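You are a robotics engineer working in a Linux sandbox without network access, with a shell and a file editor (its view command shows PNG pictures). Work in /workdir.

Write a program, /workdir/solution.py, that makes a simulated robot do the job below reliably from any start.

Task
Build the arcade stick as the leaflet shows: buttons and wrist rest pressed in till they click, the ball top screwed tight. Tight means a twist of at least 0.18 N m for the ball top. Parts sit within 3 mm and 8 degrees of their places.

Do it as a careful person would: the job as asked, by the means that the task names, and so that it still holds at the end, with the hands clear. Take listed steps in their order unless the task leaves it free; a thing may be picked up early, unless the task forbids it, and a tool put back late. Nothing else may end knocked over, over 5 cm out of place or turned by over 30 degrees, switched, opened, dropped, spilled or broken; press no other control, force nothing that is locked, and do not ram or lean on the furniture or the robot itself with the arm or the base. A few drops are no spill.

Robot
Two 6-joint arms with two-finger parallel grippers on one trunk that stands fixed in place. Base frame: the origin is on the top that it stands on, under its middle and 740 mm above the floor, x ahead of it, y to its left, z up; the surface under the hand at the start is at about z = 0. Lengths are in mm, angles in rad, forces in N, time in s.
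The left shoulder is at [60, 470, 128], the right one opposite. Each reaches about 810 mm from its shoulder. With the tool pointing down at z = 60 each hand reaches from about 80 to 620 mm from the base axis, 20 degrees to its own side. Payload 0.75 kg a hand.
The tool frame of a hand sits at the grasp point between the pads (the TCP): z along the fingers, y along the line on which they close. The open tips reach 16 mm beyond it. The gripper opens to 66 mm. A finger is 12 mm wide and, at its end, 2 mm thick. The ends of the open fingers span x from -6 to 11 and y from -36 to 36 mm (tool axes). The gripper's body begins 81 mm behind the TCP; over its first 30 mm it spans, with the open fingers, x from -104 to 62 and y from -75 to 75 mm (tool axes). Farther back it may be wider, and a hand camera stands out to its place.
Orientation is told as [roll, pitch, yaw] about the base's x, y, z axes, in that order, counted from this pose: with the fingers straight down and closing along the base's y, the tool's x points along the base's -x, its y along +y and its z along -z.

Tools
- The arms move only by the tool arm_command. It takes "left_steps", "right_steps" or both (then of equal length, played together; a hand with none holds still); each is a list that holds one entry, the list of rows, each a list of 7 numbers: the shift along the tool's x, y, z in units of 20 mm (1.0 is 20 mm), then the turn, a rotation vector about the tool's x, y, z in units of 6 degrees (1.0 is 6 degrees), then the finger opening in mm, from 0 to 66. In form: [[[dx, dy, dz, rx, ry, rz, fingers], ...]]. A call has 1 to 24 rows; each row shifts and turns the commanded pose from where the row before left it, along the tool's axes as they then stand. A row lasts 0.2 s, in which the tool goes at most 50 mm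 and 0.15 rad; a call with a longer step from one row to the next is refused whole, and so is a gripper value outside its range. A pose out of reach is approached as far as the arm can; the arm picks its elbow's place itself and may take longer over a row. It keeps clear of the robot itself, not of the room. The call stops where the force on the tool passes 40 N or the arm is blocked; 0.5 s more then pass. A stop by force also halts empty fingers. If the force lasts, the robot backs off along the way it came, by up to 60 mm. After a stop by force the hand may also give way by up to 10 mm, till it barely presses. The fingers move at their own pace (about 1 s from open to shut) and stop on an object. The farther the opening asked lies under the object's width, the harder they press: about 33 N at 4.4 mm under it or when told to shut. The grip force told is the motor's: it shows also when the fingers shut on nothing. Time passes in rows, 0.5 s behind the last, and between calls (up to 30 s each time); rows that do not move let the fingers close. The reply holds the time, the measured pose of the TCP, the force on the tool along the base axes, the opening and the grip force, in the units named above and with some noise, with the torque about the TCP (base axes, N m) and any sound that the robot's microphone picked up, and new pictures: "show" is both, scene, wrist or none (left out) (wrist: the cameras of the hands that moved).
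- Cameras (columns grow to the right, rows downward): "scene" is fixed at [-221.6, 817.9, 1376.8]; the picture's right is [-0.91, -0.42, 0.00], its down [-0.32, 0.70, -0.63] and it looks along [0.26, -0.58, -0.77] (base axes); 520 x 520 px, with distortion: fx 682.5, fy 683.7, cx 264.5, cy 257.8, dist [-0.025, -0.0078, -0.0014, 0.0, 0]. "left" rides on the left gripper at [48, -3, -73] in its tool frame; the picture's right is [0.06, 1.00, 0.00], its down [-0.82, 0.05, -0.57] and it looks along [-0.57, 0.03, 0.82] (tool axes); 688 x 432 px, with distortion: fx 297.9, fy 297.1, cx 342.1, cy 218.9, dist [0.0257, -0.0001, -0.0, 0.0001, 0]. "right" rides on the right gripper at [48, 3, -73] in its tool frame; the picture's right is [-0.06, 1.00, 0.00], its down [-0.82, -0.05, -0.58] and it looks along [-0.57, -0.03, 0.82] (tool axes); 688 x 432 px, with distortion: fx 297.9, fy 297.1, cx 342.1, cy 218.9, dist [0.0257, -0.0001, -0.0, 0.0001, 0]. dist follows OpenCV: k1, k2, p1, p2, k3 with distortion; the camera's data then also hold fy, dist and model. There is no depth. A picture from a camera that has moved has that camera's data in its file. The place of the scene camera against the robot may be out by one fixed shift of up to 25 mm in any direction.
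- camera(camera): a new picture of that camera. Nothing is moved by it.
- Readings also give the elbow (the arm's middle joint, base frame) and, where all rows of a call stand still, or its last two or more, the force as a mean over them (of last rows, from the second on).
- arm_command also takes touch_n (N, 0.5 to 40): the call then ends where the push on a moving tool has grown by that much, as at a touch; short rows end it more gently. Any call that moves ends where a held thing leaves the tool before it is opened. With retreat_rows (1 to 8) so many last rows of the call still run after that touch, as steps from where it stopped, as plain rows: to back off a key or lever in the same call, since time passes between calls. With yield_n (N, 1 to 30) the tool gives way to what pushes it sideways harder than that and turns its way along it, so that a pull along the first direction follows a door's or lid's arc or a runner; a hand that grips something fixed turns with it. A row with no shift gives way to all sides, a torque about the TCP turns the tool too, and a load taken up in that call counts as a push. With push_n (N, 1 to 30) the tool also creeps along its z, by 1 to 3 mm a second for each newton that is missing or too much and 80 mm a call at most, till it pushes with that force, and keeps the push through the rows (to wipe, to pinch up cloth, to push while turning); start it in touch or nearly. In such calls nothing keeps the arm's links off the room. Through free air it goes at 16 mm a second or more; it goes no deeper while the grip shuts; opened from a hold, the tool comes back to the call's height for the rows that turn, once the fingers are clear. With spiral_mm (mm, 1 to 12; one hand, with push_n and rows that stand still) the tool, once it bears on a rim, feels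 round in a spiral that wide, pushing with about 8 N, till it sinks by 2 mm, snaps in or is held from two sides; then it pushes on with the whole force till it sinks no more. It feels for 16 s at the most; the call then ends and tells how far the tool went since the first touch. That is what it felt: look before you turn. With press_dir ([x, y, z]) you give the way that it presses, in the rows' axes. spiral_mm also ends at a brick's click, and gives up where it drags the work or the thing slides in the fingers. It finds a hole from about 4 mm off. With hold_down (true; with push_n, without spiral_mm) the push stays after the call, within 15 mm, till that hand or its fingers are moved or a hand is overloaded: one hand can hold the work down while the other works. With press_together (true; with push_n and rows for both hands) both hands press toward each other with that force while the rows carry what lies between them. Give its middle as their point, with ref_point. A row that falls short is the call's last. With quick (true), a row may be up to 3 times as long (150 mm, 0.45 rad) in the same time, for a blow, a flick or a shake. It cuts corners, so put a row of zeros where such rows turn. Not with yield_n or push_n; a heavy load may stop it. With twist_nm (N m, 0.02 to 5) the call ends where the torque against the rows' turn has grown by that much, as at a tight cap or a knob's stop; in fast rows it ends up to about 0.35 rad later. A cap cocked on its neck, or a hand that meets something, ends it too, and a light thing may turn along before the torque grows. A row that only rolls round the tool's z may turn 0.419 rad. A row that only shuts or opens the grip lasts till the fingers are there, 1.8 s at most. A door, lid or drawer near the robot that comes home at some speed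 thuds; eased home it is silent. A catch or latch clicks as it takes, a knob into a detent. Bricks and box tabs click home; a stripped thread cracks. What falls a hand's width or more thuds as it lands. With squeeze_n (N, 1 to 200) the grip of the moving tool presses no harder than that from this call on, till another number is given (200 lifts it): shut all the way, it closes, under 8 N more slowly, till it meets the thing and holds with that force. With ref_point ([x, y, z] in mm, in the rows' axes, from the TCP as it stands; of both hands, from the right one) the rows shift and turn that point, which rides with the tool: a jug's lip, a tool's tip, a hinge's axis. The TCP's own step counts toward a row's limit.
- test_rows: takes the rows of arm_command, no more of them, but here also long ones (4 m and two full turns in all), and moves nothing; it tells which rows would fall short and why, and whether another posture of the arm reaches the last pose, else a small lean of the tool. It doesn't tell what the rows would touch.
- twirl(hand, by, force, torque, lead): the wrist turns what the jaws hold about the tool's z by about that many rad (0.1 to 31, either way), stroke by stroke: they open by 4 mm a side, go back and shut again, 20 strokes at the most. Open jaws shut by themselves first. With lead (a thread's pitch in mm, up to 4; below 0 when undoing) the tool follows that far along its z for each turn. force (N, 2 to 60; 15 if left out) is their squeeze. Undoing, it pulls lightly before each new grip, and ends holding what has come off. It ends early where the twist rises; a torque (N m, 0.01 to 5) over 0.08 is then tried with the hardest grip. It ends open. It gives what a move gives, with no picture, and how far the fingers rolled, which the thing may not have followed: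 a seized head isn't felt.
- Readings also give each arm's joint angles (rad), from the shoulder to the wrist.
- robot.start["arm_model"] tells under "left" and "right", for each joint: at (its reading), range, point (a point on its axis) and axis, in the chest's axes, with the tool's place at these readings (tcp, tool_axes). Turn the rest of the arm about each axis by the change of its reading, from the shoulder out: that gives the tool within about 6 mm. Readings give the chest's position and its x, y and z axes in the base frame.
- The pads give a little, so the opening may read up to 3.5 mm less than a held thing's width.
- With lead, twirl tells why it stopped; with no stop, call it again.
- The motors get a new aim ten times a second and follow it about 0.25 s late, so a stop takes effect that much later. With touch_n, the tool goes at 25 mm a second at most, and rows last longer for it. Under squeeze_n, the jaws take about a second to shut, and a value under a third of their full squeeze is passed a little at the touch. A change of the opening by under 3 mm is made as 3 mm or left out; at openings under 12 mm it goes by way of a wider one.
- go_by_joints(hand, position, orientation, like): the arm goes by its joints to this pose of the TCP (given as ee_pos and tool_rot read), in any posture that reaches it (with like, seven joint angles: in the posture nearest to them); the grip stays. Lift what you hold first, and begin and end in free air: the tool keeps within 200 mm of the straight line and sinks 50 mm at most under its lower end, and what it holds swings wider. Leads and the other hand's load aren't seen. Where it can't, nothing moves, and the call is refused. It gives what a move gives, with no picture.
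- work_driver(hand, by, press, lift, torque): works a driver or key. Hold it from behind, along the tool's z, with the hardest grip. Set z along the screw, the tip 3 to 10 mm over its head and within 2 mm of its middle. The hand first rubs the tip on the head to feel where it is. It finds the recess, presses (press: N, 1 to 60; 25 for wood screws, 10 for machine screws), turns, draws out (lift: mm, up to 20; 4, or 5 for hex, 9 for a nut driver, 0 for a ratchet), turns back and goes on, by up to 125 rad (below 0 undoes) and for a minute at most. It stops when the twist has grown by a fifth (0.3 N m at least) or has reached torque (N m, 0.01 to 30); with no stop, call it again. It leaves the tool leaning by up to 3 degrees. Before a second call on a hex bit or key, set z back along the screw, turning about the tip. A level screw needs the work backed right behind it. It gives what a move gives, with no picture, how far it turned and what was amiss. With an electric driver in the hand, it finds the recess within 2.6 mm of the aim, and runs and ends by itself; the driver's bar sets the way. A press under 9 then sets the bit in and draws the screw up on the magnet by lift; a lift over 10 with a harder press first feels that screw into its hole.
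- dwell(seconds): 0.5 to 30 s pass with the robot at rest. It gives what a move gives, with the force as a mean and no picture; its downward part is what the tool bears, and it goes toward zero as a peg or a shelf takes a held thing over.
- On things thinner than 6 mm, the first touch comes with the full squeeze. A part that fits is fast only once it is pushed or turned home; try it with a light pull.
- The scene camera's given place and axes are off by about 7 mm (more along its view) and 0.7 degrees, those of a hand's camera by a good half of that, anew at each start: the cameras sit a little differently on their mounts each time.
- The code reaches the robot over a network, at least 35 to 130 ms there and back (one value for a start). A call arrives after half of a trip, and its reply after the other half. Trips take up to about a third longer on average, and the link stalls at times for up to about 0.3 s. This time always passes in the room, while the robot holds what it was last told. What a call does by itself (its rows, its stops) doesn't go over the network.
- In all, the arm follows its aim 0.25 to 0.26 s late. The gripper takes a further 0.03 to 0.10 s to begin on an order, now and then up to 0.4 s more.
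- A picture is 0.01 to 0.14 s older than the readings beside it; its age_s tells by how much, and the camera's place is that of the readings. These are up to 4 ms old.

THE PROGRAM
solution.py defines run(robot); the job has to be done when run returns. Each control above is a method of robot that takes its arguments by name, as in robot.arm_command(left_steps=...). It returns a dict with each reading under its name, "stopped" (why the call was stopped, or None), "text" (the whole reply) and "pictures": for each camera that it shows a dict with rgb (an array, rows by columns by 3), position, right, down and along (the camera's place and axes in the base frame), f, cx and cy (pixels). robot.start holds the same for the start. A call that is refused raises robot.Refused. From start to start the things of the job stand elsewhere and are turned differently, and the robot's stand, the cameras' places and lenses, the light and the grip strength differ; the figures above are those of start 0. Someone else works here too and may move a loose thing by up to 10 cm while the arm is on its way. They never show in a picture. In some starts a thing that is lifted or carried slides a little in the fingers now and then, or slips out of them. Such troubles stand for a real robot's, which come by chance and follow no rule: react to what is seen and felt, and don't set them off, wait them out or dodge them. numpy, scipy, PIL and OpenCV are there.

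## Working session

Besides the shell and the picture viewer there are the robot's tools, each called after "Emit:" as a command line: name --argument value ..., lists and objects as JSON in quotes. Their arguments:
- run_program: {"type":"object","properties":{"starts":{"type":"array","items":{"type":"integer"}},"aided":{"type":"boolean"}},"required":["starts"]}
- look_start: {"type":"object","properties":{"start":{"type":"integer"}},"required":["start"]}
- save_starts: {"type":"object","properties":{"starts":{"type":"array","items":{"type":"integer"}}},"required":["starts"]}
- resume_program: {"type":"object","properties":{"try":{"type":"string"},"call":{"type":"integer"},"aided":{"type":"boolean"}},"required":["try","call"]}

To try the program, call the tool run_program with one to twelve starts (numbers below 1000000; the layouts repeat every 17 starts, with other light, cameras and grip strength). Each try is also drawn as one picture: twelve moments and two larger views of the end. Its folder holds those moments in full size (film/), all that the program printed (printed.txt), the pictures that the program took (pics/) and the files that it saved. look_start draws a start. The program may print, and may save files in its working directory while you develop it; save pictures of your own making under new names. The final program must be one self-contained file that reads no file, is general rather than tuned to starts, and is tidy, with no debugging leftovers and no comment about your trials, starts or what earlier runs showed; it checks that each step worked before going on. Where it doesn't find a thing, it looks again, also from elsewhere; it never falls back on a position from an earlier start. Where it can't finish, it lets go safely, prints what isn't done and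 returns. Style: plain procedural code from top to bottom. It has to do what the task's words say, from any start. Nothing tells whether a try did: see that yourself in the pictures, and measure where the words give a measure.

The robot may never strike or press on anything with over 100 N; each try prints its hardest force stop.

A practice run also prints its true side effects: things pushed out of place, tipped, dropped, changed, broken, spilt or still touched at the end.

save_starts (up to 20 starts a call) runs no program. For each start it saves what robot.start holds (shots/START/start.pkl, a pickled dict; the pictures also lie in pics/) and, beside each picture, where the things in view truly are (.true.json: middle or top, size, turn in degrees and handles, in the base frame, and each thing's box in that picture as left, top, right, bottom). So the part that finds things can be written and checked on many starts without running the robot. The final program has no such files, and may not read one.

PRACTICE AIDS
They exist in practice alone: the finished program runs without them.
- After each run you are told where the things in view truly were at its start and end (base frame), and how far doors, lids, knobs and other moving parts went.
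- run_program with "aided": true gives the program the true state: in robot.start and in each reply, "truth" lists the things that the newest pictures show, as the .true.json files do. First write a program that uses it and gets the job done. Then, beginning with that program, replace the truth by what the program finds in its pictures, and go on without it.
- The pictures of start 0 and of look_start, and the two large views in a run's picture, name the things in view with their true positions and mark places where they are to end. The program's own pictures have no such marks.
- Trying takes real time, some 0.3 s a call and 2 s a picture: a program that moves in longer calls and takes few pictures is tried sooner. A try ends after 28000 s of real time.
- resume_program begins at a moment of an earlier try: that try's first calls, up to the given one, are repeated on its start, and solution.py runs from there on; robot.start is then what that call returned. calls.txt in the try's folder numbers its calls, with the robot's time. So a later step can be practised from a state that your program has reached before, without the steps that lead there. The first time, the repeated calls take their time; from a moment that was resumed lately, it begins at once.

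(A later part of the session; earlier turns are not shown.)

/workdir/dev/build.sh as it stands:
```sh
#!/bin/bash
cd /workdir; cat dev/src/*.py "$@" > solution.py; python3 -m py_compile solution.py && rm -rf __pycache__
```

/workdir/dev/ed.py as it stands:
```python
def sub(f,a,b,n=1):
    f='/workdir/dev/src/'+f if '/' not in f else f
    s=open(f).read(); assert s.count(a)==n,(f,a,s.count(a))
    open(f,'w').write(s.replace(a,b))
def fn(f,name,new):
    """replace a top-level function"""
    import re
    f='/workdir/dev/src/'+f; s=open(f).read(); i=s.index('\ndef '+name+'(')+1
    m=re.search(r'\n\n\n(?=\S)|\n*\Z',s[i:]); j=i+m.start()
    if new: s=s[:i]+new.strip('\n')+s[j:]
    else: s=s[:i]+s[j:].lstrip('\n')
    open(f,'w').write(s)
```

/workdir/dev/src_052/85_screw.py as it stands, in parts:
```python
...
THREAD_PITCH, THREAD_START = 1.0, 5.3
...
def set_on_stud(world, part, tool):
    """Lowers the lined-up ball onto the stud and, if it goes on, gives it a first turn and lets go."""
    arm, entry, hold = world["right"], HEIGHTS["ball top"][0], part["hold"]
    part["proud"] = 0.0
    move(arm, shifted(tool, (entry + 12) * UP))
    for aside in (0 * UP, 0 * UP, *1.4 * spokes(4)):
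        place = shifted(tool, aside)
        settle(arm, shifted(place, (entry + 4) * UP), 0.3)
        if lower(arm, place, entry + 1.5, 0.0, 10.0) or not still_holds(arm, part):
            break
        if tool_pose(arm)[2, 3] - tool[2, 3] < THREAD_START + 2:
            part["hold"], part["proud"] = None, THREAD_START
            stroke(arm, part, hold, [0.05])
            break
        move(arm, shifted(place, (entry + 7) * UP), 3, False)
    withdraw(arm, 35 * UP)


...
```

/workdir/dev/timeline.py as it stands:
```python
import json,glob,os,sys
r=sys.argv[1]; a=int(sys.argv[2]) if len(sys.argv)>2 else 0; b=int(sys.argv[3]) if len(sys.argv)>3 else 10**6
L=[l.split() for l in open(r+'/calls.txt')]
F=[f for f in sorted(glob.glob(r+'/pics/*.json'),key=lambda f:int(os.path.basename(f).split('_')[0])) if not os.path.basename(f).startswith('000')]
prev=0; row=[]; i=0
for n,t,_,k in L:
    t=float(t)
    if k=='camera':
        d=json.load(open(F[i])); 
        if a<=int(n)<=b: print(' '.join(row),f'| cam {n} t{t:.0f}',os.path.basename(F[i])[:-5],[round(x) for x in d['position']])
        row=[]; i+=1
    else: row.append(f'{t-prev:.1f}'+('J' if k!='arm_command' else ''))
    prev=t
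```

Emit:
run_program --starts '[189,192,196,162]' --aided true

```text
start 189: the program ran to its end; ended at 462 s after 267 calls; force stops 0; side effects: none; picture: runs/061_start189/film.png
truly, at the start (base frame, mm): arcade stick case middle [324.0, -161.0, 44.0], turned -91.0 degrees; lever sleeve middle [193.0, -248.0, 13.0], turned 47.0 degrees; dust disc middle [324.0, -351.0, 28.0], turned -91.0 degrees; arcade button middle [222.0, 73.0, 12.0], turned -41.0 degrees; arcade button middle [148.0, -303.0, 12.0], turned 96.0 degrees; arcade button middle [81.0, -49.0, 12.0], turned -127.0 degrees; arcade button middle [134.0, -150.0, 12.0], turned -141.0 degrees; arcade button middle [150.0, 45.0, 12.0], turned -86.0 degrees; arcade button middle [458.0, -5.0, 12.0], turned 169.0 degrees; menu button middle [300.0, 119.0, 12.0], turned 104.0 degrees; menu button middle [379.0, 67.0, 12.0], turned -59.0 degrees; wrist rest middle [473.0, -162.0, 8.0], turned -95.0 degrees; ball top middle [439.0, -202.0, 17.0], turned -34.0 degrees; peg holder middle [324.0, -351.0, 17.0], turned -91.0 degrees; leaflet middle [613.0, -222.0, 133.0], turned -89.0 degrees; solid state drive middle [325.0, 232.0, 54.0], turned -90.0 degrees
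truly, at the end (base frame, mm): arcade stick case middle [321.0, -163.0, 44.0], turned -90.0 degrees; lever sleeve middle [329.0, -85.0, 63.0], turned 108.0 degrees; dust disc middle [324.0, -351.0, 28.0], turned -91.0 degrees; arcade button middle [222.0, 73.0, 12.0], turned -41.0 degrees; arcade button middle [148.0, -303.0, 12.0], turned 96.0 degrees; arcade button middle [81.0, -49.0, 12.0], turned -127.0 degrees; arcade button middle [134.0, -150.0, 12.0], turned -141.0 degrees; arcade button middle [150.0, 45.0, 12.0], turned -86.0 degrees; arcade button middle [458.0, -5.0, 12.0], turned 169.0 degrees; menu button middle [300.0, 119.0, 12.0], turned 104.0 degrees; menu button middle [379.0, 67.0, 12.0], turned -59.0 degrees; wrist rest middle [473.0, -162.0, 8.0], turned -95.0 degrees; ball top middle [329.0, -85.0, 93.0], turned -145.0 degrees; memory bar middle [285.0, 405.0, 31.0], turned -90.0 degrees; memory bar middle [285.0, 365.0, 31.0], turned -90.0 degrees; thumb nut middle [277.0, 318.0, 29.0], turned -90.0 degrees
twist 0.4031808053816808

start 192: the program ran to its end; ended at 425 s after 239 calls; force stops 0; side effects: none; picture: runs/061_start192/film.png
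truly, at the start (base frame, mm): arcade stick case middle [208.0, -194.0, 44.0], turned -170.0 degrees; lever sleeve middle [450.0, -146.0, 13.0], turned 126.0 degrees; dust disc middle [291.0, -387.0, 28.0], turned -93.0 degrees; arcade button middle [206.0, 116.0, 12.0], turned -7.0 degrees; arcade button middle [353.0, 62.0, 12.0], turned -24.0 degrees; arcade button middle [395.0, -206.0, 12.0], turned 156.0 degrees; arcade button middle [464.0, 90.0, 12.0], turned -9.0 degrees; arcade button middle [427.0, 173.0, 12.0], turned 15.0 degrees; arcade button middle [242.0, 21.0, 12.0], turned -110.0 degrees; menu button middle [306.0, 131.0, 12.0], turned -117.0 degrees; menu button middle [348.0, -49.0, 12.0], turned -121.0 degrees; wrist rest middle [487.0, -127.0, 8.0], turned -91.0 degrees; ball top middle [337.0, -478.0, 17.0], turned -13.0 degrees; solid state drive middle [325.0, 232.0, 54.0], turned -90.0 degrees; peg holder middle [292.0, -387.0, 17.0], turned -93.0 degrees; solid state drive middle [325.0, 275.0, 54.0], turned -90.0 degrees
truly, at the end (base frame, mm): arcade stick case middle [208.0, -197.0, 44.0], turned -171.0 degrees; lever sleeve middle [286.0, -193.0, 63.0], turned -172.0 degrees; dust disc middle [291.0, -387.0, 28.0], turned -93.0 degrees; arcade button middle [206.0, 116.0, 12.0], turned -7.0 degrees; arcade button middle [353.0, 62.0, 12.0], turned -24.0 degrees; arcade button middle [395.0, -206.0, 12.0], turned 156.0 degrees; arcade button middle [427.0, 173.0, 12.0], turned 15.0 degrees; arcade button middle [242.0, 21.0, 12.0], turned -110.0 degrees; menu button middle [306.0, 131.0, 12.0], turned -117.0 degrees; menu button middle [348.0, -49.0, 12.0], turned -121.0 degrees; wrist rest middle [487.0, -127.0, 8.0], turned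 -91.0 degrees; ball top middle [287.0, -193.0, 93.0], turned -172.0 degrees; memory bar middle [285.0, 405.0, 31.0], turned -90.0 degrees; memory bar middle [285.0, 365.0, 31.0], turned -90.0 degrees; peg holder middle [292.0, -387.0, 17.0], turned -93.0 degrees; thumb nut middle [277.0, 318.0, 29.0], turned -90.0 degrees
twist 0.3590642423888501

start 196: the program ran to its end; ended at 420 s after 235 calls; force stops 0; side effects: none; picture: runs/061_start196/film.png
truly, at the start (base frame, mm): arcade stick case middle [289.0, -146.0, 44.0], turned 86.0 degrees; lever sleeve middle [400.0, -393.0, 13.0], turned 177.0 degrees; dust disc middle [200.0, -343.0, 28.0], turned -94.0 degrees; arcade button middle [225.0, 41.0, 12.0], turned -65.0 degrees; arcade button middle [90.0, 30.0, 12.0], turned 45.0 degrees; arcade button middle [104.0, -156.0, 12.0], turned 25.0 degrees; arcade button middle [178.0, 104.0, 12.0], turned 100.0 degrees; arcade button middle [368.0, 87.0, 12.0], turned 7.0 degrees; arcade button middle [150.0, -59.0, 12.0], turned -86.0 degrees; menu button middle [437.0, 73.0, 12.0], turned -174.0 degrees; menu button middle [441.0, 119.0, 12.0], turned 171.0 degrees; wrist rest middle [451.0, -182.0, 8.0], turned -92.0 degrees; ball top middle [469.0, -312.0, 17.0], turned -105.0 degrees; solid state drive middle [325.0, 232.0, 54.0], turned -90.0 degrees; solid state drive middle [325.0, 275.0, 54.0], turned -90.0 degrees; peg holder middle [200.0, -343.0, 17.0], turned -94.0 degrees
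truly, at the end (base frame, mm): arcade stick case middle [288.0, -146.0, 44.0], turned 86.0 degrees; lever sleeve middle [275.0, -223.0, 63.0], turned -152.0 degrees; dust disc middle [200.0, -343.0, 28.0], turned -94.0 degrees; arcade button middle [225.0, 41.0, 12.0], turned -65.0 degrees; arcade button middle [90.0, 30.0, 12.0], turned 45.0 degrees; arcade button middle [104.0, -156.0, 12.0], turned 25.0 degrees; arcade button middle [178.0, 104.0, 12.0], turned 100.0 degrees; arcade button middle [368.0, 87.0, 12.0], turned 7.0 degrees; arcade button middle [150.0, -59.0, 12.0], turned -86.0 degrees; menu button middle [437.0, 73.0, 12.0], turned -174.0 degrees; menu button middle [441.0, 119.0, 12.0], turned 171.0 degrees; wrist rest middle [451.0, -182.0, 8.0], turned -92.0 degrees; ball top middle [275.0, -223.0, 93.0], turned -59.0 degrees; peg holder middle [200.0, -343.0, 17.0], turned -94.0 degrees; memory bar middle [285.0, 405.0, 31.0], turned -90.0 degrees; memory bar middle [285.0, 365.0, 31.0], turned -90.0 degrees
twist 0.3613685244155094

start 162: the program ran to its end; ended at 385 s after 216 calls; force stops 0; side effects: none; picture: runs/061_start162/film.png
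truly, at the start (base frame, mm): arcade stick case middle [289.0, -146.0, 44.0], turned 86.0 degrees; lever sleeve middle [400.0, -393.0, 13.0], turned 177.0 degrees; dust disc middle [201.0, -343.0, 28.0], turned -94.0 degrees; arcade button middle [225.0, 41.0, 12.0], turned -65.0 degrees; arcade button middle [90.0, 30.0, 12.0], turned 45.0 degrees; arcade button middle [104.0, -156.0, 12.0], turned 25.0 degrees; arcade button middle [178.0, 104.0, 12.0], turned 100.0 degrees; arcade button middle [368.0, 87.0, 12.0], turned 7.0 degrees; arcade button middle [150.0, -59.0, 12.0], turned -86.0 degrees; menu button middle [437.0, 73.0, 12.0], turned -174.0 degrees; menu button middle [440.0, 119.0, 12.0], turned 171.0 degrees; wrist rest middle [452.0, -182.0, 8.0], turned -92.0 degrees; ball top middle [469.0, -312.0, 17.0], turned -105.0 degrees; solid state drive middle [325.0, 232.0, 54.0], turned -90.0 degrees; solid state drive middle [325.0, 275.0, 54.0], turned -90.0 degrees; peg holder middle [201.0, -343.0, 17.0], turned -94.0 degrees
truly, at the end (base frame, mm): arcade stick case middle [286.0, -147.0, 44.0], turned 85.0 degrees; lever sleeve middle [271.0, -224.0, 63.0], turned -153.0 degrees; dust disc middle [201.0, -343.0, 28.0], turned -94.0 degrees; arcade button middle [225.0, 41.0, 12.0], turned -65.0 degrees; arcade button middle [90.0, 30.0, 12.0], turned 45.0 degrees; arcade button middle [104.0, -156.0, 12.0], turned 25.0 degrees; arcade button middle [178.0, 104.0, 12.0], turned 100.0 degrees; arcade button middle [368.0, 87.0, 12.0], turned 7.0 degrees; arcade button middle [150.0, -59.0, 12.0], turned -86.0 degrees; menu button middle [437.0, 73.0, 12.0], turned -174.0 degrees; menu button middle [440.0, 119.0, 12.0], turned 171.0 degrees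; wrist rest middle [452.0, -182.0, 8.0], turned -92.0 degrees; ball top middle [271.0, -224.0, 93.0], turned 11.0 degrees; peg holder middle [201.0, -343.0, 17.0], turned -94.0 degrees; memory bar middle [285.0, 405.0, 31.0], turned -90.0 degrees; memory bar middle [285.0, 365.0, 31.0], turned -90.0 degrees
twist 0.32317398057211005
```

```bash
cd /workdir && for s in 189 192 196 162; do echo "#### $s"; sed -n '/== 11/,$p' runs/061_start$s/trace.txt | grep -v "twist\|find_hole\|stroke\|see_case\|measure_hold" | cut -c1-140 | head -40; done
```

```text
#### 189
== 11 ball top call 73 t120 [ 437.5 -207.7   15.8]z[0.0, 0.0, 1.0]
 73/v19 plan_grasp right [0. 0. 0.] 54.27
 76/v20 look_closely [ 439.1 -207.4   15.8]z[0.0, 0.0, 1.0]
 81/v20 pick True w32.6 [2.4 0.  3.3]z[-0.0, 0.0, -1.0]
 93/v24 inspect_ball True [3.8 0.1 2.1]z[0.92, 0.05, -0.38]
 93/v24 install False
 94/v25 plan_setting [158.4 -74.1  16.6]z[0.59, 0.34, -0.73]
 98/v25 lower False [-0.   0.5  1.5 -0.1  0.  -0.1] F[-1.   1.   6.8]
 101/v25 plan_grasp right [ 0. 26. 24.] 54.25
 107/v26 look_closely [170.2 -65.   17.4]z[0.73, 0.45, 0.51]
 107/v26 pick False w66.1 None
 107/v26 plan_grasp right [ 0.  9. 31.] 54.25
 109/v27 look_closely [170.4 -65.1  17. ]z[0.74, 0.44, 0.5]
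 116/v27 pick True w32.6 [0.9 0.  4.9]z[-0.78, -0.01, -0.63]
 117/v28 plan_setting [160.6 -72.9  20.3]z[0.59, 0.34, -0.73]
 123/v28 lower True [ 0.5 -0.6  0.8 -0.3 -0.2  0. ] F[-0.8 -1.8  5.4]
 126/v28 plan_grasp right [-0.  9. 30.] 54.26
 130/v29 look_closely [161.1 -73.9  16.4]z[0.12, 0.07, 0.99]
 136/v29 pick True w31.1 [1.7 0.  1.7]z[0.01, 0.0, -1.0]
 147/v33 inspect_ball True [2.5 0.1 0.2]z[0.14, -0.01, -0.99]
 147/v33 install False
 148/v34 plan_setting [162.  -69.8  16.6]z[0.01, -0.14, -0.99]
 152/v34 lower True [-0.5 -0.3  1.  -0.3  0.2  0.8] F[-1.5 -0.2  5.4]
 155/v34 plan_grasp right [ 0.  0. 75.] 54.27
 157/v35 look_closely [161.6 -71.9  16.5]z[0.0, 0.0, 1.0]
 162/v35 pick True w31.1 [2.  0.  2.2]z[-0.0, 0.0, -1.0]
 173/v39 inspect_ball True [ 2.4  0.1 -1.2]z[-0.0, 0.0, -1.0]
 187/v40 lower False [-0.3 -0.1  6.5  0.1 -0.2  0.2] F[-0.4 -0.4 10.9]
 190/v40 install True
 192/v41 is_seated True
   ! 256 arm_command stopped in row 14 (right hand): the torque grew by the amount asked; the commanded pose is now the measured one
 267/v49 screw_home True
 267/v49 make_fast True
end 267 462.1 236
#### 192
== 11 ball top call 73 t116 [ 340.6 -474.1   16.2]z[0.0, 0.0, 1.0]
 73/v19 plan_grasp right [0. 0. 0.] 54.27
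 75/v20 look_closely [ 340.8 -472.8   16.9]z[0.32, -0.47, -0.82]
 75/v20 pick False w65.9 None
 75/v20 plan_grasp right [  0.   0. 124.] 54.25
 77/v21 look_closely [ 340.  -472.4   17.9]z[0.32, -0.47, -0.82]
 84/v21 pick True w32.6 [2.  0.  3.5]z[0.57, -0.01, 0.82]
 85/v22 plan_setting [ 477.2 -409.8   17.8]z[-0.59, 0.34, -0.73]
 89/v22 lower True [ 1.3 -0.3  1.8  0.  -0.3  0.1] F[-5.5  0.   1.4]
 92/v22 plan_grasp right [  0.  34. 150.] 54.25
 97/v23 look_closely [ 464.6 -400.7   17.5]z[-0.5, 0.27, -0.82]
 97/v23 pick False w65.9 None
 97/v23 plan_grasp right [  0.  34. 152.] 54.25
 99/v24 look_closely [ 464.7 -400.8   17.7]z[-0.51, 0.26, -0.82]
 105/v24 pick True w32.6 [-0.6  0.   2.7]z[-0.94, 0.01, 0.35]
 106/v25 plan_setting [ 448.8 -359.2   19.5]z[0.59, -0.34, -0.73]
 110/v25 lower False [ 0.1  0.2  0.7 -0.2 -0.   0.3] F[-3.4 -0.6  6.9]
 113/v25 plan_grasp right [  0.  34. -29.] 54.23
 117/v26 look_closely [ 446.6 -361.1   17.1]z[0.72, -0.48, 0.5]
 122/v26 pick True w31.8 [1.4 0.  3.6]z[-0.43, -0.07, -0.9]
 123/v27 plan_setting [ 474.3 -431.8   20.2]z[0.43, -0.07, -0.9]
 129/v27 lower True [ 0.  -0.6  0.9 -0.  -0.1 -0.3] F[ 0.4 -0.8  3.6]
 132/v27 plan_grasp right [0. 0. 0.] 54.24
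 134/v28 look_closely [ 474.8 -432.8   16.5]z[-0.0, 0.0, 1.0]
 139/v28 pick True w31.4 [1.1 0.  2.9]z[0.0, -0.0, -1.0]
 150/v32 inspect_ball True [2.  0.2 1.2]z[-0.0, 0.0, -1.0]
 162/v33 lower False [-0.4 -0.4  6.6 -0.1  0.3  0. ] F[-1.2 -1.1 11. ]
 165/v33 install True
 167/v34 is_seated True
   ! 229 arm_command stopped in row 14 (right hand): the torque grew by the amount asked; the commanded pose is now the measured one
 239/v42 screw_home True
 239/v42 make_fast True
end 239 425.4 211
#### 196
== 11 ball top call 76 t126 [ 469.2 -311.7   16.9]z[0.0, 0.0, 1.0]
 76/v19 plan_grasp right [ 0.  0. 90.] 54.27
 78/v20 look_closely [ 468.7 -310.7   17. ]z[-0.56, -0.16, -0.81]
 78/v20 pick False w65.7 None
 78/v20 plan_grasp right [  0. -26.  16.] 43.25
 80/v21 look_closely [ 469.9 -311.3   16.7]z[-0.62, -0.13, -0.78]
 87/v21 pick True w32.5 [0.7 0.  2.7]z[0.9, 0.05, 0.43]
 88/v22 plan_setting [ 379.9 -409.2   18.1]z[-0.59, 0.34, -0.73]
 94/v22 lower False [-0.5 -0.4  1.  -0.   0.  -0.2] F[-3.2 -1.6  6.9]
 97/v22 plan_grasp right [ -0. -34. -33.] 54.27
 101/v23 look_closely [ 382.6 -415.3   17.1]z[-0.66, 0.32, 0.68]
 101/v23 pick False w66.0 None
 101/v23 plan_grasp right [  0. -43. -26.] 54.26
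 103/v24 look_closely [ 383.  -415.1   17.5]z[-0.64, 0.33, 0.7]
 108/v24 pick True w30.8 [1.7 0.  2.9]z[0.05, 0.01, -1.0]
 119/v28 inspect_ball True [3.6 0.1 0. ]z[0.17, 0.07, -0.98]
 119/v28 install False
 120/v29 plan_setting [ 405.5 -407.9   18.3]z[-0.17, 0.07, -0.98]
 125/v29 lower True [ 0.2 -0.7  0.2 -0.2 -0.2  0. ] F[ 0.5 -0.3  4.5]
 128/v29 plan_grasp right [ 0.  0. 15.] 54.28
 130/v30 look_closely [ 402.6 -406.8   16.3]z[-0.0, 0.0, 1.0]
 137/v30 pick True w32.5 [2.5 0.  4. ]z[0.0, 0.0, -1.0]
 148/v34 inspect_ball True [3.1 0.  2. ]z[-0.01, -0.01, -1.0]
 163/v35 lower False [-0.4 -0.1  3.2 -0.   0.2 -0.1] F[-2.8 -2.2 13.2]
 166/v35 install True
 168/v36 is_seated True
   ! 224 arm_command stopped in row 14 (right hand): the torque grew by the amount asked; the commanded pose is now the measured one
 235/v44 screw_home True
 235/v44 make_fast True
end 235 419.9 217
#### 162
== 11 ball top call 72 t119 [ 468.6 -312.2   16.4]z[0.0, 0.0, 1.0]
 72/v19 plan_grasp right [ 0.  0. 90.] 54.27
 74/v20 look_closely [ 469.2 -311.1   16.9]z[-0.55, -0.16, -0.82]
 74/v20 pick False w66.0 None
 74/v20 plan_grasp right [  0. -26.  16.] 43.25
 76/v21 look_closely [ 470.7 -311.2   16.5]z[-0.62, -0.15, -0.77]
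 81/v21 pick True w32.5 [3.6 0.  3.8]z[0.91, 0.02, 0.41]
 82/v22 plan_setting [ 382.2 -434.4   17. ]z[-0.59, 0.34, -0.73]
 86/v22 lower True [-0.7 -0.1  0.7  0.2  0.2  0.1] F[ 0.7 -0.6  4.6]
 89/v22 plan_grasp right [  0.  34. 149.] 54.26
 94/v23 look_closely [ 381.7 -438.    16.9]z[-0.68, 0.32, 0.66]
 94/v23 pick False w66.0 None
 94/v23 plan_grasp right [  0.  -9. -25.] 54.26
 96/v24 look_closely [ 381.9 -438.4   16.8]z[-0.67, 0.3, 0.68]
 101/v24 pick True w32.4 [1.3 0.  3.8]z[0.63, -0.01, -0.78]
 102/v25 plan_setting [ 379.5 -429.2   17.6]z[-0.3, -0.55, -0.78]
 106/v25 lower False [ 0.2  0.4  1.4 -0.2 -0.1  0.4] F[-1.1  0.2  6.9]
 109/v25 plan_grasp right [0. 0. 0.] 54.27
 111/v26 look_closely [ 379.5 -430.9   16.2]z[-0.0, 0.0, 1.0]
 116/v26 pick True w30.7 [0.4 0.  1.7]z[0.01, -0.0, -1.0]
 127/v30 inspect_ball True [ 1.7  0.1 -1.3]z[-0.01, -0.01, -1.0]
 141/v31 lower False [-0.5 -0.3  5.8  0.1  0.1  0.2] F[-5.8 -6.9 18. ]
 144/v31 install True
 146/v32 is_seated True
   ! 206 arm_command stopped in row 13 (right hand): the torque grew by the amount asked; the commanded pose is now the measured one
 216/v40 screw_home True
 216/v40 make_fast True
end 216 385.3 201
```

```bash
cd /workdir && for f in runs/0[3-6]*/trace.txt; do awk -v f=$f '/inspect_ball True/{w=1;s=""} w&&/measure_hold/{h=$0; sub(/.*measure_hold/,"",h); sub(/z\[.*/,"",h)} w&&/ lower /{x=$0; sub(/.*lower [A-Za-z]* \[/,"",x); split(x,a," "); s=s" "a[3]} w&&/install/{if(s!="")print f,h,s,$NF; w=0}' $f; done | sed 's/runs.//;s/.trace.txt//' | column -c 200
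```

```text
bash: column: command not found
```

```bash
cd /workdir && for f in runs/0[3-6]*/trace.txt; do awk -v f=$f '/inspect_ball True/{w=1;s=""} w&&/measure_hold/{h=$0; sub(/.*measure_hold/,"",h); sub(/z\[.*/,"",h)} w&&/ lower /{x=$0; sub(/.*lower [A-Za-z]* \[/,"",x); split(x,a," "); s=s" "a[3]} w&&/install/{if(s!="")print f,h,s,$NF; w=0}' $f; done | sed 's/runs.//;s/.trace.txt//' | paste - - -
```

```text
036_start120  [-0.1 -0.   5.1]  5.3 True	036_start132  [ 0.5 -0.1  5. ]  5.8 True	036_start133  [ 0.4 -0.1  5.3]  5.1 True
036_start135  [-0.5 -0.   6. ]  5.5 True	039_start127  [-0.6 -0.2  6.2]  5.9 True	040_start138  [2.1 0.  7.2]  5.6 True
040_start139  [ 0.6 -0.1  6.7]  6.4 True	040_start141  [-0.3 -0.   6.1]  5.4 True	040_start143  [-0.3 -0.1  6.6]  5.7 True
041_start144  [ 0.1 -0.   6. ]  5.9 True	041_start147  [-0.4 -0.1  6.1]  5.4 True	041_start148  [-0.7 -0.1 10.7]  8.8 9. 8.9 11.5 11.6 8.9 8.9 9.1 False
041_start148  [-1.1 -0.   8.5]  4.1 True	041_start151  [-0.6 -0.   5.4]  9.5 9.6 9.5 9.4 9.7 9.6 9.7 13.7 False	041_start151  [-0.9 -0.2  4.8]  5.1 True
042_start153  [ 0.8 -0.1  4.7]  6.7 True	042_start162  [-0.3 -0.1  4.3]  5.9 True	042_start163  [ 0.9 -0.   4.8]  8.2 12.6 11.7 10.9 8. 8. False
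042_start163  [1.5 0.1 6.7]  6.1 True	044_start166  [ 0.9 -0.   4.4]  6.7 True	045_start154  [ 1.4  0.1 10.3]  6.4 True
045_start159  [-0.4  0.2  5.5]  5.9 True	045_start167  [1.8 0.  4.9]  6.5 True	046_start169  [0.5 0.  4.8]  6.3 True
046_start170  [ 0.3 -0.   4.8]  6.3 True	046_start174  [ 0.6 -0.   5.2]  6.4 True	046_start183  [1.3 0.1 6. ]  6.7 True
047_start172  [ 1.4 -0.   4.6]  10.9 6.6 True	047_start175  [-0.7  0.1  5.4]  6. True	047_start178  [-0.2 -0.   5.3]  6.9 True
047_start179  [-0.6 -0.1  5.2]  5.9 True	048_start171  [ 0.4 -0.   4.6]  6.3 True	048_start173  [ 1.9 -0.1  5. ]  15.1 6.6 True
048_start180  [2.3 0.  6.9]  6.4 True	051_start184  [-2.2 -0.1  5. ]  6.2 True	051_start187  [ 1.  -0.1  4.3]  6.3 True
051_start192  [0.2 0.1 5.5]  6.3 True	060_start172  [3.  0.1 1.2]  6.4 True	060_start175  [2.1 0.  1.3]  6.1 True
060_start179  [ 0.6 -0.   1.3]  5.9 True	060_start184  [2.7 0.  1.5]  4.8 True	061_start162  [ 1.7  0.1 -1.1]  5.8 True
061_start189  [ 2.6  0.  -1.6]  6.5 True	061_start192  [2.2 0.  1. ]  6.6 True	061_start196  [3.1 0.  2.4]  3.2 True
```

```bash
cd /workdir && python3 - <<'E'
exec(open('dev/ed.py').read())
sub('85_screw.py','< THREAD_START + 2:','< THREAD_START + 2.5:')
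E
dev/build.sh; awk 'length>120' solution.py | wc -l; cp solution.py dev/plain_062.py
```

```text
0
```

Emit:
run_program --starts '[224,225,226,227]'

```text
start 224: the program ran to its end; ended at 815 s after 551 calls; force stops 0; side effects: none; picture: runs/062_start224/film.png
truly, at the start (base frame, mm): arcade stick case middle [310.0, -150.0, 44.0], turned -90.0 degrees; lever sleeve middle [488.0, -171.0, 13.0], turned 124.0 degrees; dust disc middle [312.0, -372.0, 28.0], turned -110.0 degrees; arcade button middle [448.0, 20.0, 12.0], turned -73.0 degrees; arcade button middle [154.0, -133.0, 12.0], turned -10.0 degrees; arcade button middle [160.0, -19.0, 12.0], turned -60.0 degrees; arcade button middle [346.0, 40.0, 12.0], turned -177.0 degrees; arcade button middle [295.0, 115.0, 12.0], turned 42.0 degrees; arcade button middle [377.0, 109.0, 12.0], turned 118.0 degrees; menu button middle [439.0, -54.0, 12.0], turned 1.0 degrees; menu button middle [146.0, 138.0, 12.0], turned -163.0 degrees; wrist rest middle [459.0, -252.0, 8.0], turned -95.0 degrees; ball top middle [433.0, -196.0, 17.0], turned -111.0 degrees; solid state drive middle [325.0, 232.0, 54.0], turned -90.0 degrees; solid state drive middle [325.0, 275.0, 54.0], turned -90.0 degrees; processor middle [240.0, 255.0, 28.0], turned -90.0 degrees
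truly, at the end (base frame, mm): arcade stick case middle [308.0, -151.0, 44.0], turned -89.0 degrees; dust disc middle [315.0, -73.0, 51.0], turned -76.0 degrees; arcade button middle [301.0, -200.0, 46.0], turned -48.0 degrees; arcade button middle [301.0, -237.0, 46.0], turned 64.0 degrees; arcade button middle [286.0, -165.0, 46.0], turned -123.0 degrees; arcade button middle [340.0, -241.0, 46.0], turned -163.0 degrees; arcade button middle [324.0, -170.0, 46.0], turned 60.0 degrees; arcade button middle [339.0, -204.0, 46.0], turned 132.0 degrees; menu button middle [374.0, -105.0, 46.0], turned 138.0 degrees; menu button middle [375.0, -142.0, 46.0], turned -117.0 degrees; wrist rest middle [242.0, -152.0, 54.0], turned -89.0 degrees; ball top middle [315.0, -73.0, 93.0], turned -73.0 degrees; memory bar middle [285.0, 365.0, 31.0], turned -90.0 degrees; thumb nut middle [277.0, 318.0, 29.0], turned -90.0 degrees; solid state drive middle [325.0, 275.0, 54.0], turned -90.0 degrees; thumb nut middle [324.0, 318.0, 29.0], turned -90.0 degrees
The arcade stick is built. The ball top is tight at 0.34 N m.

start 225: the program ran to its end; ended at 882 s after 551 calls; force stops 0; side effects: none; picture: runs/062_start225/film.png
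truly, at the start (base frame, mm): arcade stick case middle [317.0, -266.0, 44.0], turned -92.0 degrees; lever sleeve middle [196.0, -401.0, 13.0], turned 48.0 degrees; dust disc middle [388.0, -479.0, 28.0], turned -72.0 degrees; arcade button middle [333.0, 55.0, 12.0], turned -52.0 degrees; arcade button middle [341.0, -94.0, 12.0], turned -123.0 degrees; arcade button middle [452.0, 60.0, 12.0], turned 76.0 degrees; arcade button middle [450.0, -37.0, 12.0], turned -78.0 degrees; arcade button middle [204.0, 5.0, 12.0], turned -142.0 degrees; arcade button middle [138.0, -319.0, 12.0], turned 33.0 degrees; menu button middle [21.0, -84.0, 12.0], turned 65.0 degrees; menu button middle [264.0, -10.0, 12.0], turned 109.0 degrees; wrist rest middle [471.0, -201.0, 8.0], turned -93.0 degrees; ball top middle [163.0, -250.0, 16.0], turned -135.0 degrees; open computer frame middle [320.0, 495.0, 17.0], turned -90.0 degrees; memory bar middle [285.0, 305.0, 31.0], turned -90.0 degrees; leaflet middle [639.0, 495.0, 133.0], turned -90.0 degrees
truly, at the end (base frame, mm): arcade stick case middle [311.0, -267.0, 44.0], turned -89.0 degrees; lever sleeve middle [317.0, -189.0, 63.0], turned 62.0 degrees; dust disc middle [318.0, -189.0, 51.0], turned -20.0 degrees; arcade button middle [327.0, -287.0, 46.0], turned -121.0 degrees; arcade button middle [341.0, -321.0, 46.0], turned -135.0 degrees; arcade button middle [289.0, -282.0, 46.0], turned 15.0 degrees; arcade button middle [342.0, -358.0, 46.0], turned -31.0 degrees; arcade button middle [303.0, -316.0, 46.0], turned -152.0 degrees; arcade button middle [304.0, -353.0, 46.0], turned 94.0 degrees; menu button middle [377.0, -221.0, 46.0], turned 25.0 degrees; menu button middle [377.0, -258.0, 46.0], turned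 -136.0 degrees; wrist rest middle [245.0, -268.0, 54.0], turned -89.0 degrees; ball top middle [317.0, -189.0, 93.0], turned 129.0 degrees; peg holder middle [386.0, -480.0, 17.0], turned -72.0 degrees; memory bar middle [285.0, 265.0, 31.0], turned -90.0 degrees; open computer frame middle [320.0, 495.0, 17.0], turned -90.0 degrees
The arcade stick is built. The ball top is tight at 0.38 N m.

start 226: the program ran to its end; ended at 1043 s after 658 calls; force stops 0; side effects: none; picture: runs/062_start226/film.png
truly, at the start (base frame, mm): arcade stick case middle [208.0, -194.0, 44.0], turned -170.0 degrees; lever sleeve middle [450.0, -146.0, 13.0], turned 126.0 degrees; dust disc middle [291.0, -387.0, 28.0], turned -93.0 degrees; arcade button middle [206.0, 116.0, 12.0], turned -7.0 degrees; arcade button middle [353.0, 62.0, 12.0], turned -24.0 degrees; arcade button middle [395.0, -206.0, 12.0], turned 156.0 degrees; arcade button middle [464.0, 90.0, 12.0], turned -9.0 degrees; arcade button middle [427.0, 173.0, 12.0], turned 15.0 degrees; arcade button middle [242.0, 21.0, 12.0], turned -110.0 degrees; menu button middle [306.0, 131.0, 12.0], turned -117.0 degrees; menu button middle [348.0, -49.0, 12.0], turned -121.0 degrees; wrist rest middle [487.0, -127.0, 8.0], turned -91.0 degrees; ball top middle [337.0, -478.0, 17.0], turned -13.0 degrees; solid state drive middle [325.0, 232.0, 54.0], turned -90.0 degrees; solid state drive middle [325.0, 275.0, 54.0], turned -90.0 degrees; processor middle [240.0, 255.0, 28.0], turned -90.0 degrees
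truly, at the end (base frame, mm): arcade stick case middle [208.0, -197.0, 44.0], turned -171.0 degrees; lever sleeve middle [286.0, -194.0, 63.0], turned 143.0 degrees; dust disc middle [286.0, -193.0, 51.0], turned 36.0 degrees; arcade button middle [158.0, -197.0, 46.0], turned -37.0 degrees; arcade button middle [122.0, -202.0, 46.0], turned -53.0 degrees; arcade button middle [191.0, -178.0, 46.0], turned -142.0 degrees; arcade button middle [123.0, -241.0, 46.0], turned -38.0 degrees; arcade button middle [191.0, -216.0, 46.0], turned 115.0 degrees; arcade button middle [159.0, -235.0, 46.0], turned -127.0 degrees; menu button middle [263.0, -257.0, 46.0], turned -136.0 degrees; menu button middle [226.0, -262.0, 46.0], turned -138.0 degrees; wrist rest middle [198.0, -132.0, 54.0], turned -171.0 degrees; ball top middle [286.0, -193.0, 93.0], turned -172.0 degrees; memory bar middle [285.0, 405.0, 31.0], turned -90.0 degrees; memory bar middle [285.0, 365.0, 31.0], turned -90.0 degrees; thumb nut middle [277.0, 318.0, 29.0], turned -90.0 degrees
The arcade stick is built. The ball top is tight at 0.30 N m.

start 227: the program ran to its end; ended at 899 s after 607 calls; force stops 0; side effects: none; picture: runs/062_start227/film.png
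truly, at the start (base frame, mm): arcade stick case middle [305.0, -154.0, 44.0], turned -87.0 degrees; lever sleeve middle [209.0, -374.0, 13.0], turned -63.0 degrees; dust disc middle [262.0, -394.0, 28.0], turned -73.0 degrees; arcade button middle [349.0, 58.0, 12.0], turned -39.0 degrees; arcade button middle [251.0, 170.0, 12.0], turned 104.0 degrees; arcade button middle [91.0, -62.0, 12.0], turned 7.0 degrees; arcade button middle [248.0, 97.0, 12.0], turned 59.0 degrees; arcade button middle [202.0, 35.0, 12.0], turned 58.0 degrees; arcade button middle [111.0, -156.0, 12.0], turned -12.0 degrees; menu button middle [111.0, 147.0, 12.0], turned -141.0 degrees; menu button middle [488.0, -10.0, 12.0], turned 35.0 degrees; wrist rest middle [443.0, -231.0, 8.0], turned 90.0 degrees; ball top middle [449.0, -400.0, 16.0], turned 106.0 degrees; solid state drive middle [325.0, 232.0, 54.0], turned -90.0 degrees; solid state drive middle [325.0, 275.0, 54.0], turned -90.0 degrees; processor middle [240.0, 255.0, 28.0], turned -90.0 degrees
truly, at the end (base frame, mm): arcade stick case middle [303.0, -156.0, 44.0], turned -86.0 degrees; lever sleeve middle [305.0, -78.0, 63.0], turned 92.0 degrees; dust disc middle [304.0, -78.0, 51.0], turned -42.0 degrees; arcade button middle [320.0, -174.0, 46.0], turned -39.0 degrees; arcade button middle [336.0, -207.0, 46.0], turned -30.0 degrees; arcade button middle [282.0, -171.0, 46.0], turned -24.0 degrees; arcade button middle [339.0, -244.0, 46.0], turned 62.0 degrees; arcade button middle [298.0, -205.0, 46.0], turned 45.0 degrees; arcade button middle [301.0, -242.0, 46.0], turned 50.0 degrees; menu button middle [366.0, -106.0, 46.0], turned -172.0 degrees; menu button middle [369.0, -143.0, 46.0], turned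 112.0 degrees; wrist rest middle [237.0, -160.0, 54.0], turned 94.0 degrees; ball top middle [305.0, -77.0, 93.0], turned 145.0 degrees; memory bar middle [285.0, 405.0, 31.0], turned -90.0 degrees; memory bar middle [285.0, 365.0, 31.0], turned -90.0 degrees; thumb nut middle [277.0, 318.0, 29.0], turned -90.0 degrees
The arcade stick is built. The ball top is tight at 0.33 N m.
```

```bash
cd /workdir && python3 dev/timeline.py runs/062_start224 340 | cut -c1-200
```

```text
1.2 1.0 1.0 1.0 1.0 1.0 1.0 1.0 1.4 1.0 1.2 1.0 1.0 3.8 1.0 1.0 1.0 2.8 1.4 2.2 0.9J 1.6 | cam 356 t504 398_right [245, -188, 188]
2.1 1.4 1.8 1.2 1.0 1.0 1.0 1.0 1.0 1.0 2.4 3.3 | cam 369 t523 412_right [488, -264, 148]
1.4 2.4 1.2 1.6 2.0 1.3 2.0 | cam 377 t535 420_right [297, -117, 206]
1.2 1.0 1.0 1.0 1.0 1.2 1.0 1.2 1.2 1.0 1.0 1.1 1.0 1.0 1.0 1.2 1.0 1.0 1.2 1.0 1.6 2.8 1.6 | cam 401 t562 445_right [298, -117, 223]
3.8 | cam 403 t566 447_right [270, -386, 154]
2.1 | cam 405 t568 449_right [268, -383, 159]
1.0 2.2 1.4 1.6 1.8 1.4 2.6 1.0 | cam 414 t582 459_right [289, -109, 191]
1.2 1.0 1.0 1.0 1.0 1.0 1.0 1.0 1.2 1.0 1.4 1.0 1.0 1.2 1.0 1.0 1.2 1.0 1.2 1.0 1.0 1.2 1.4 2.8 1.6 | cam 440 t611 486_right [288, -110, 206]
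3.1 1.4 | cam 443 t616 489_right [389, -201, 142]
1.1 2.2 1.2 1.6 2.0 1.1 3.0 4.6 | cam 452 t633 498_right [291, -84, 257]
1.1 | cam 454 t634 500_left [419, 156, 257]
3.9 | cam 456 t638 502_left [420, 156, 257]
5.5 1.8 | cam 459 t645 506_left [420, 155, 257]
4.5 4.1 | cam 462 t654 509_right [295, -117, 195]
1.1 1.0 1.0 1.0 1.0 1.0 1.0 1.0 1.5 1.2 1.2 1.0 4.0 1.4 2.2 1.4 | cam 479 t676 526_right [306, -35, 214]
5.5 2.8 | cam 482 t684 530_right [366, -63, 209]
2.0 1.0 1.8 4.6 1.4 4.7 | cam 489 t700 537_right [367, -62, 177]
1.3 1.0 1.6 4.6 1.4 4.6 | cam 496 t714 544_right [365, -64, 179]
1.0 1.0 1.0 1.0 1.6 4.6 1.4 4.6 | cam 505 t731 554_right [364, -64, 175]
1.3 1.2 1.4 4.6 1.4 4.6 | cam 512 t745 561_right [364, -64, 177]
1.0 1.0 1.6 4.6 1.4 4.6 | cam 519 t760 569_right [362, -63, 174]
1.1 1.6 4.6 1.4 4.6 | cam 525 t773 575_right [363, -63, 175]
1.0 1.6 4.6 1.4 4.6 | cam 531 t786 581_right [364, -63, 174]
```

View /workdir/runs/062_start224/film.png

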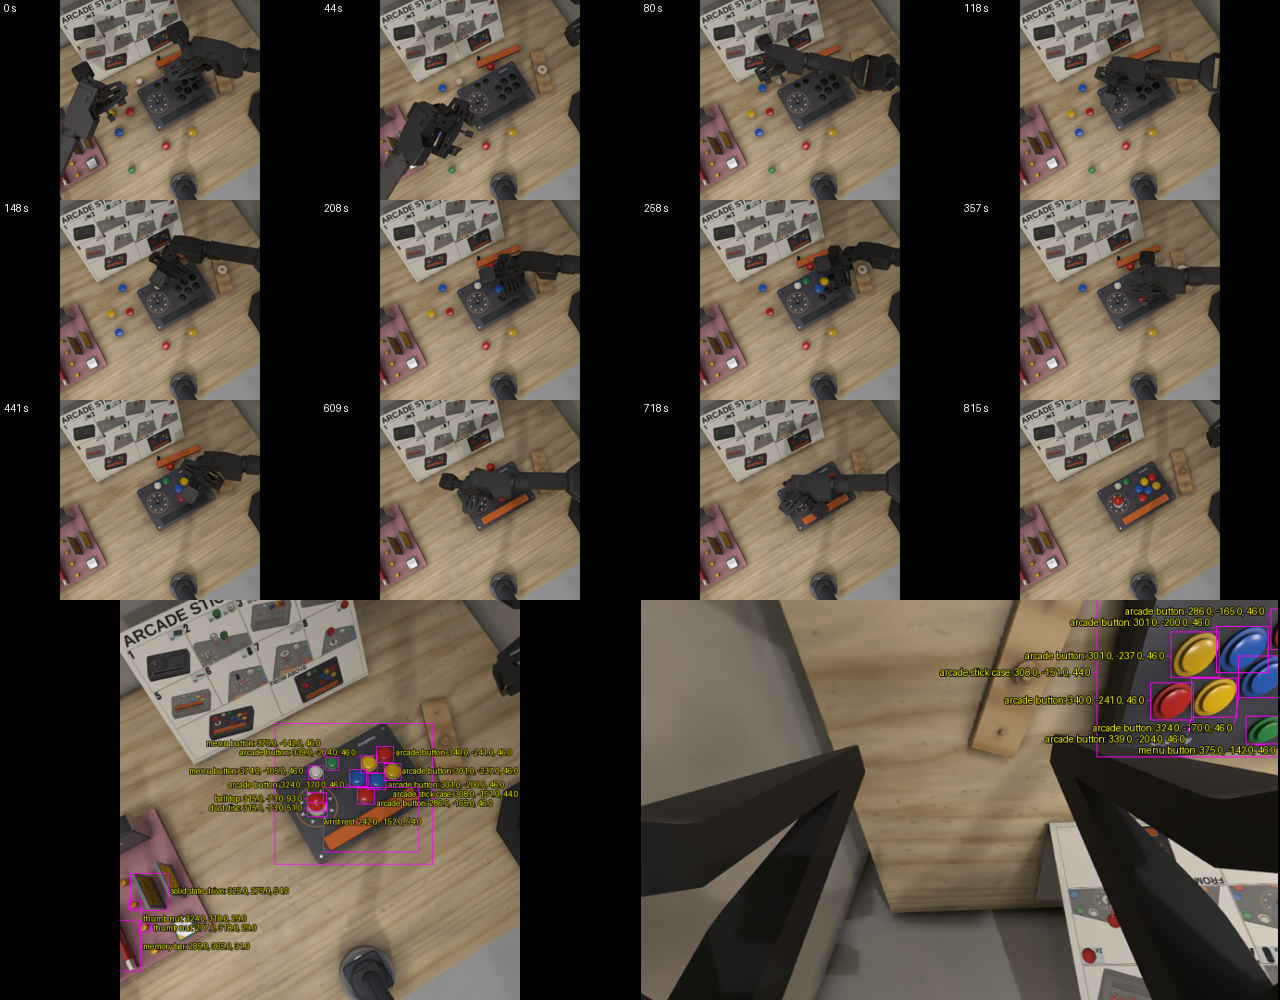

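```bash
cd /workdir && cmp solution.py dev/plain_062.py && echo same && wc solution.py
```

```text
same
  2221  14311 108254 solution.py
```

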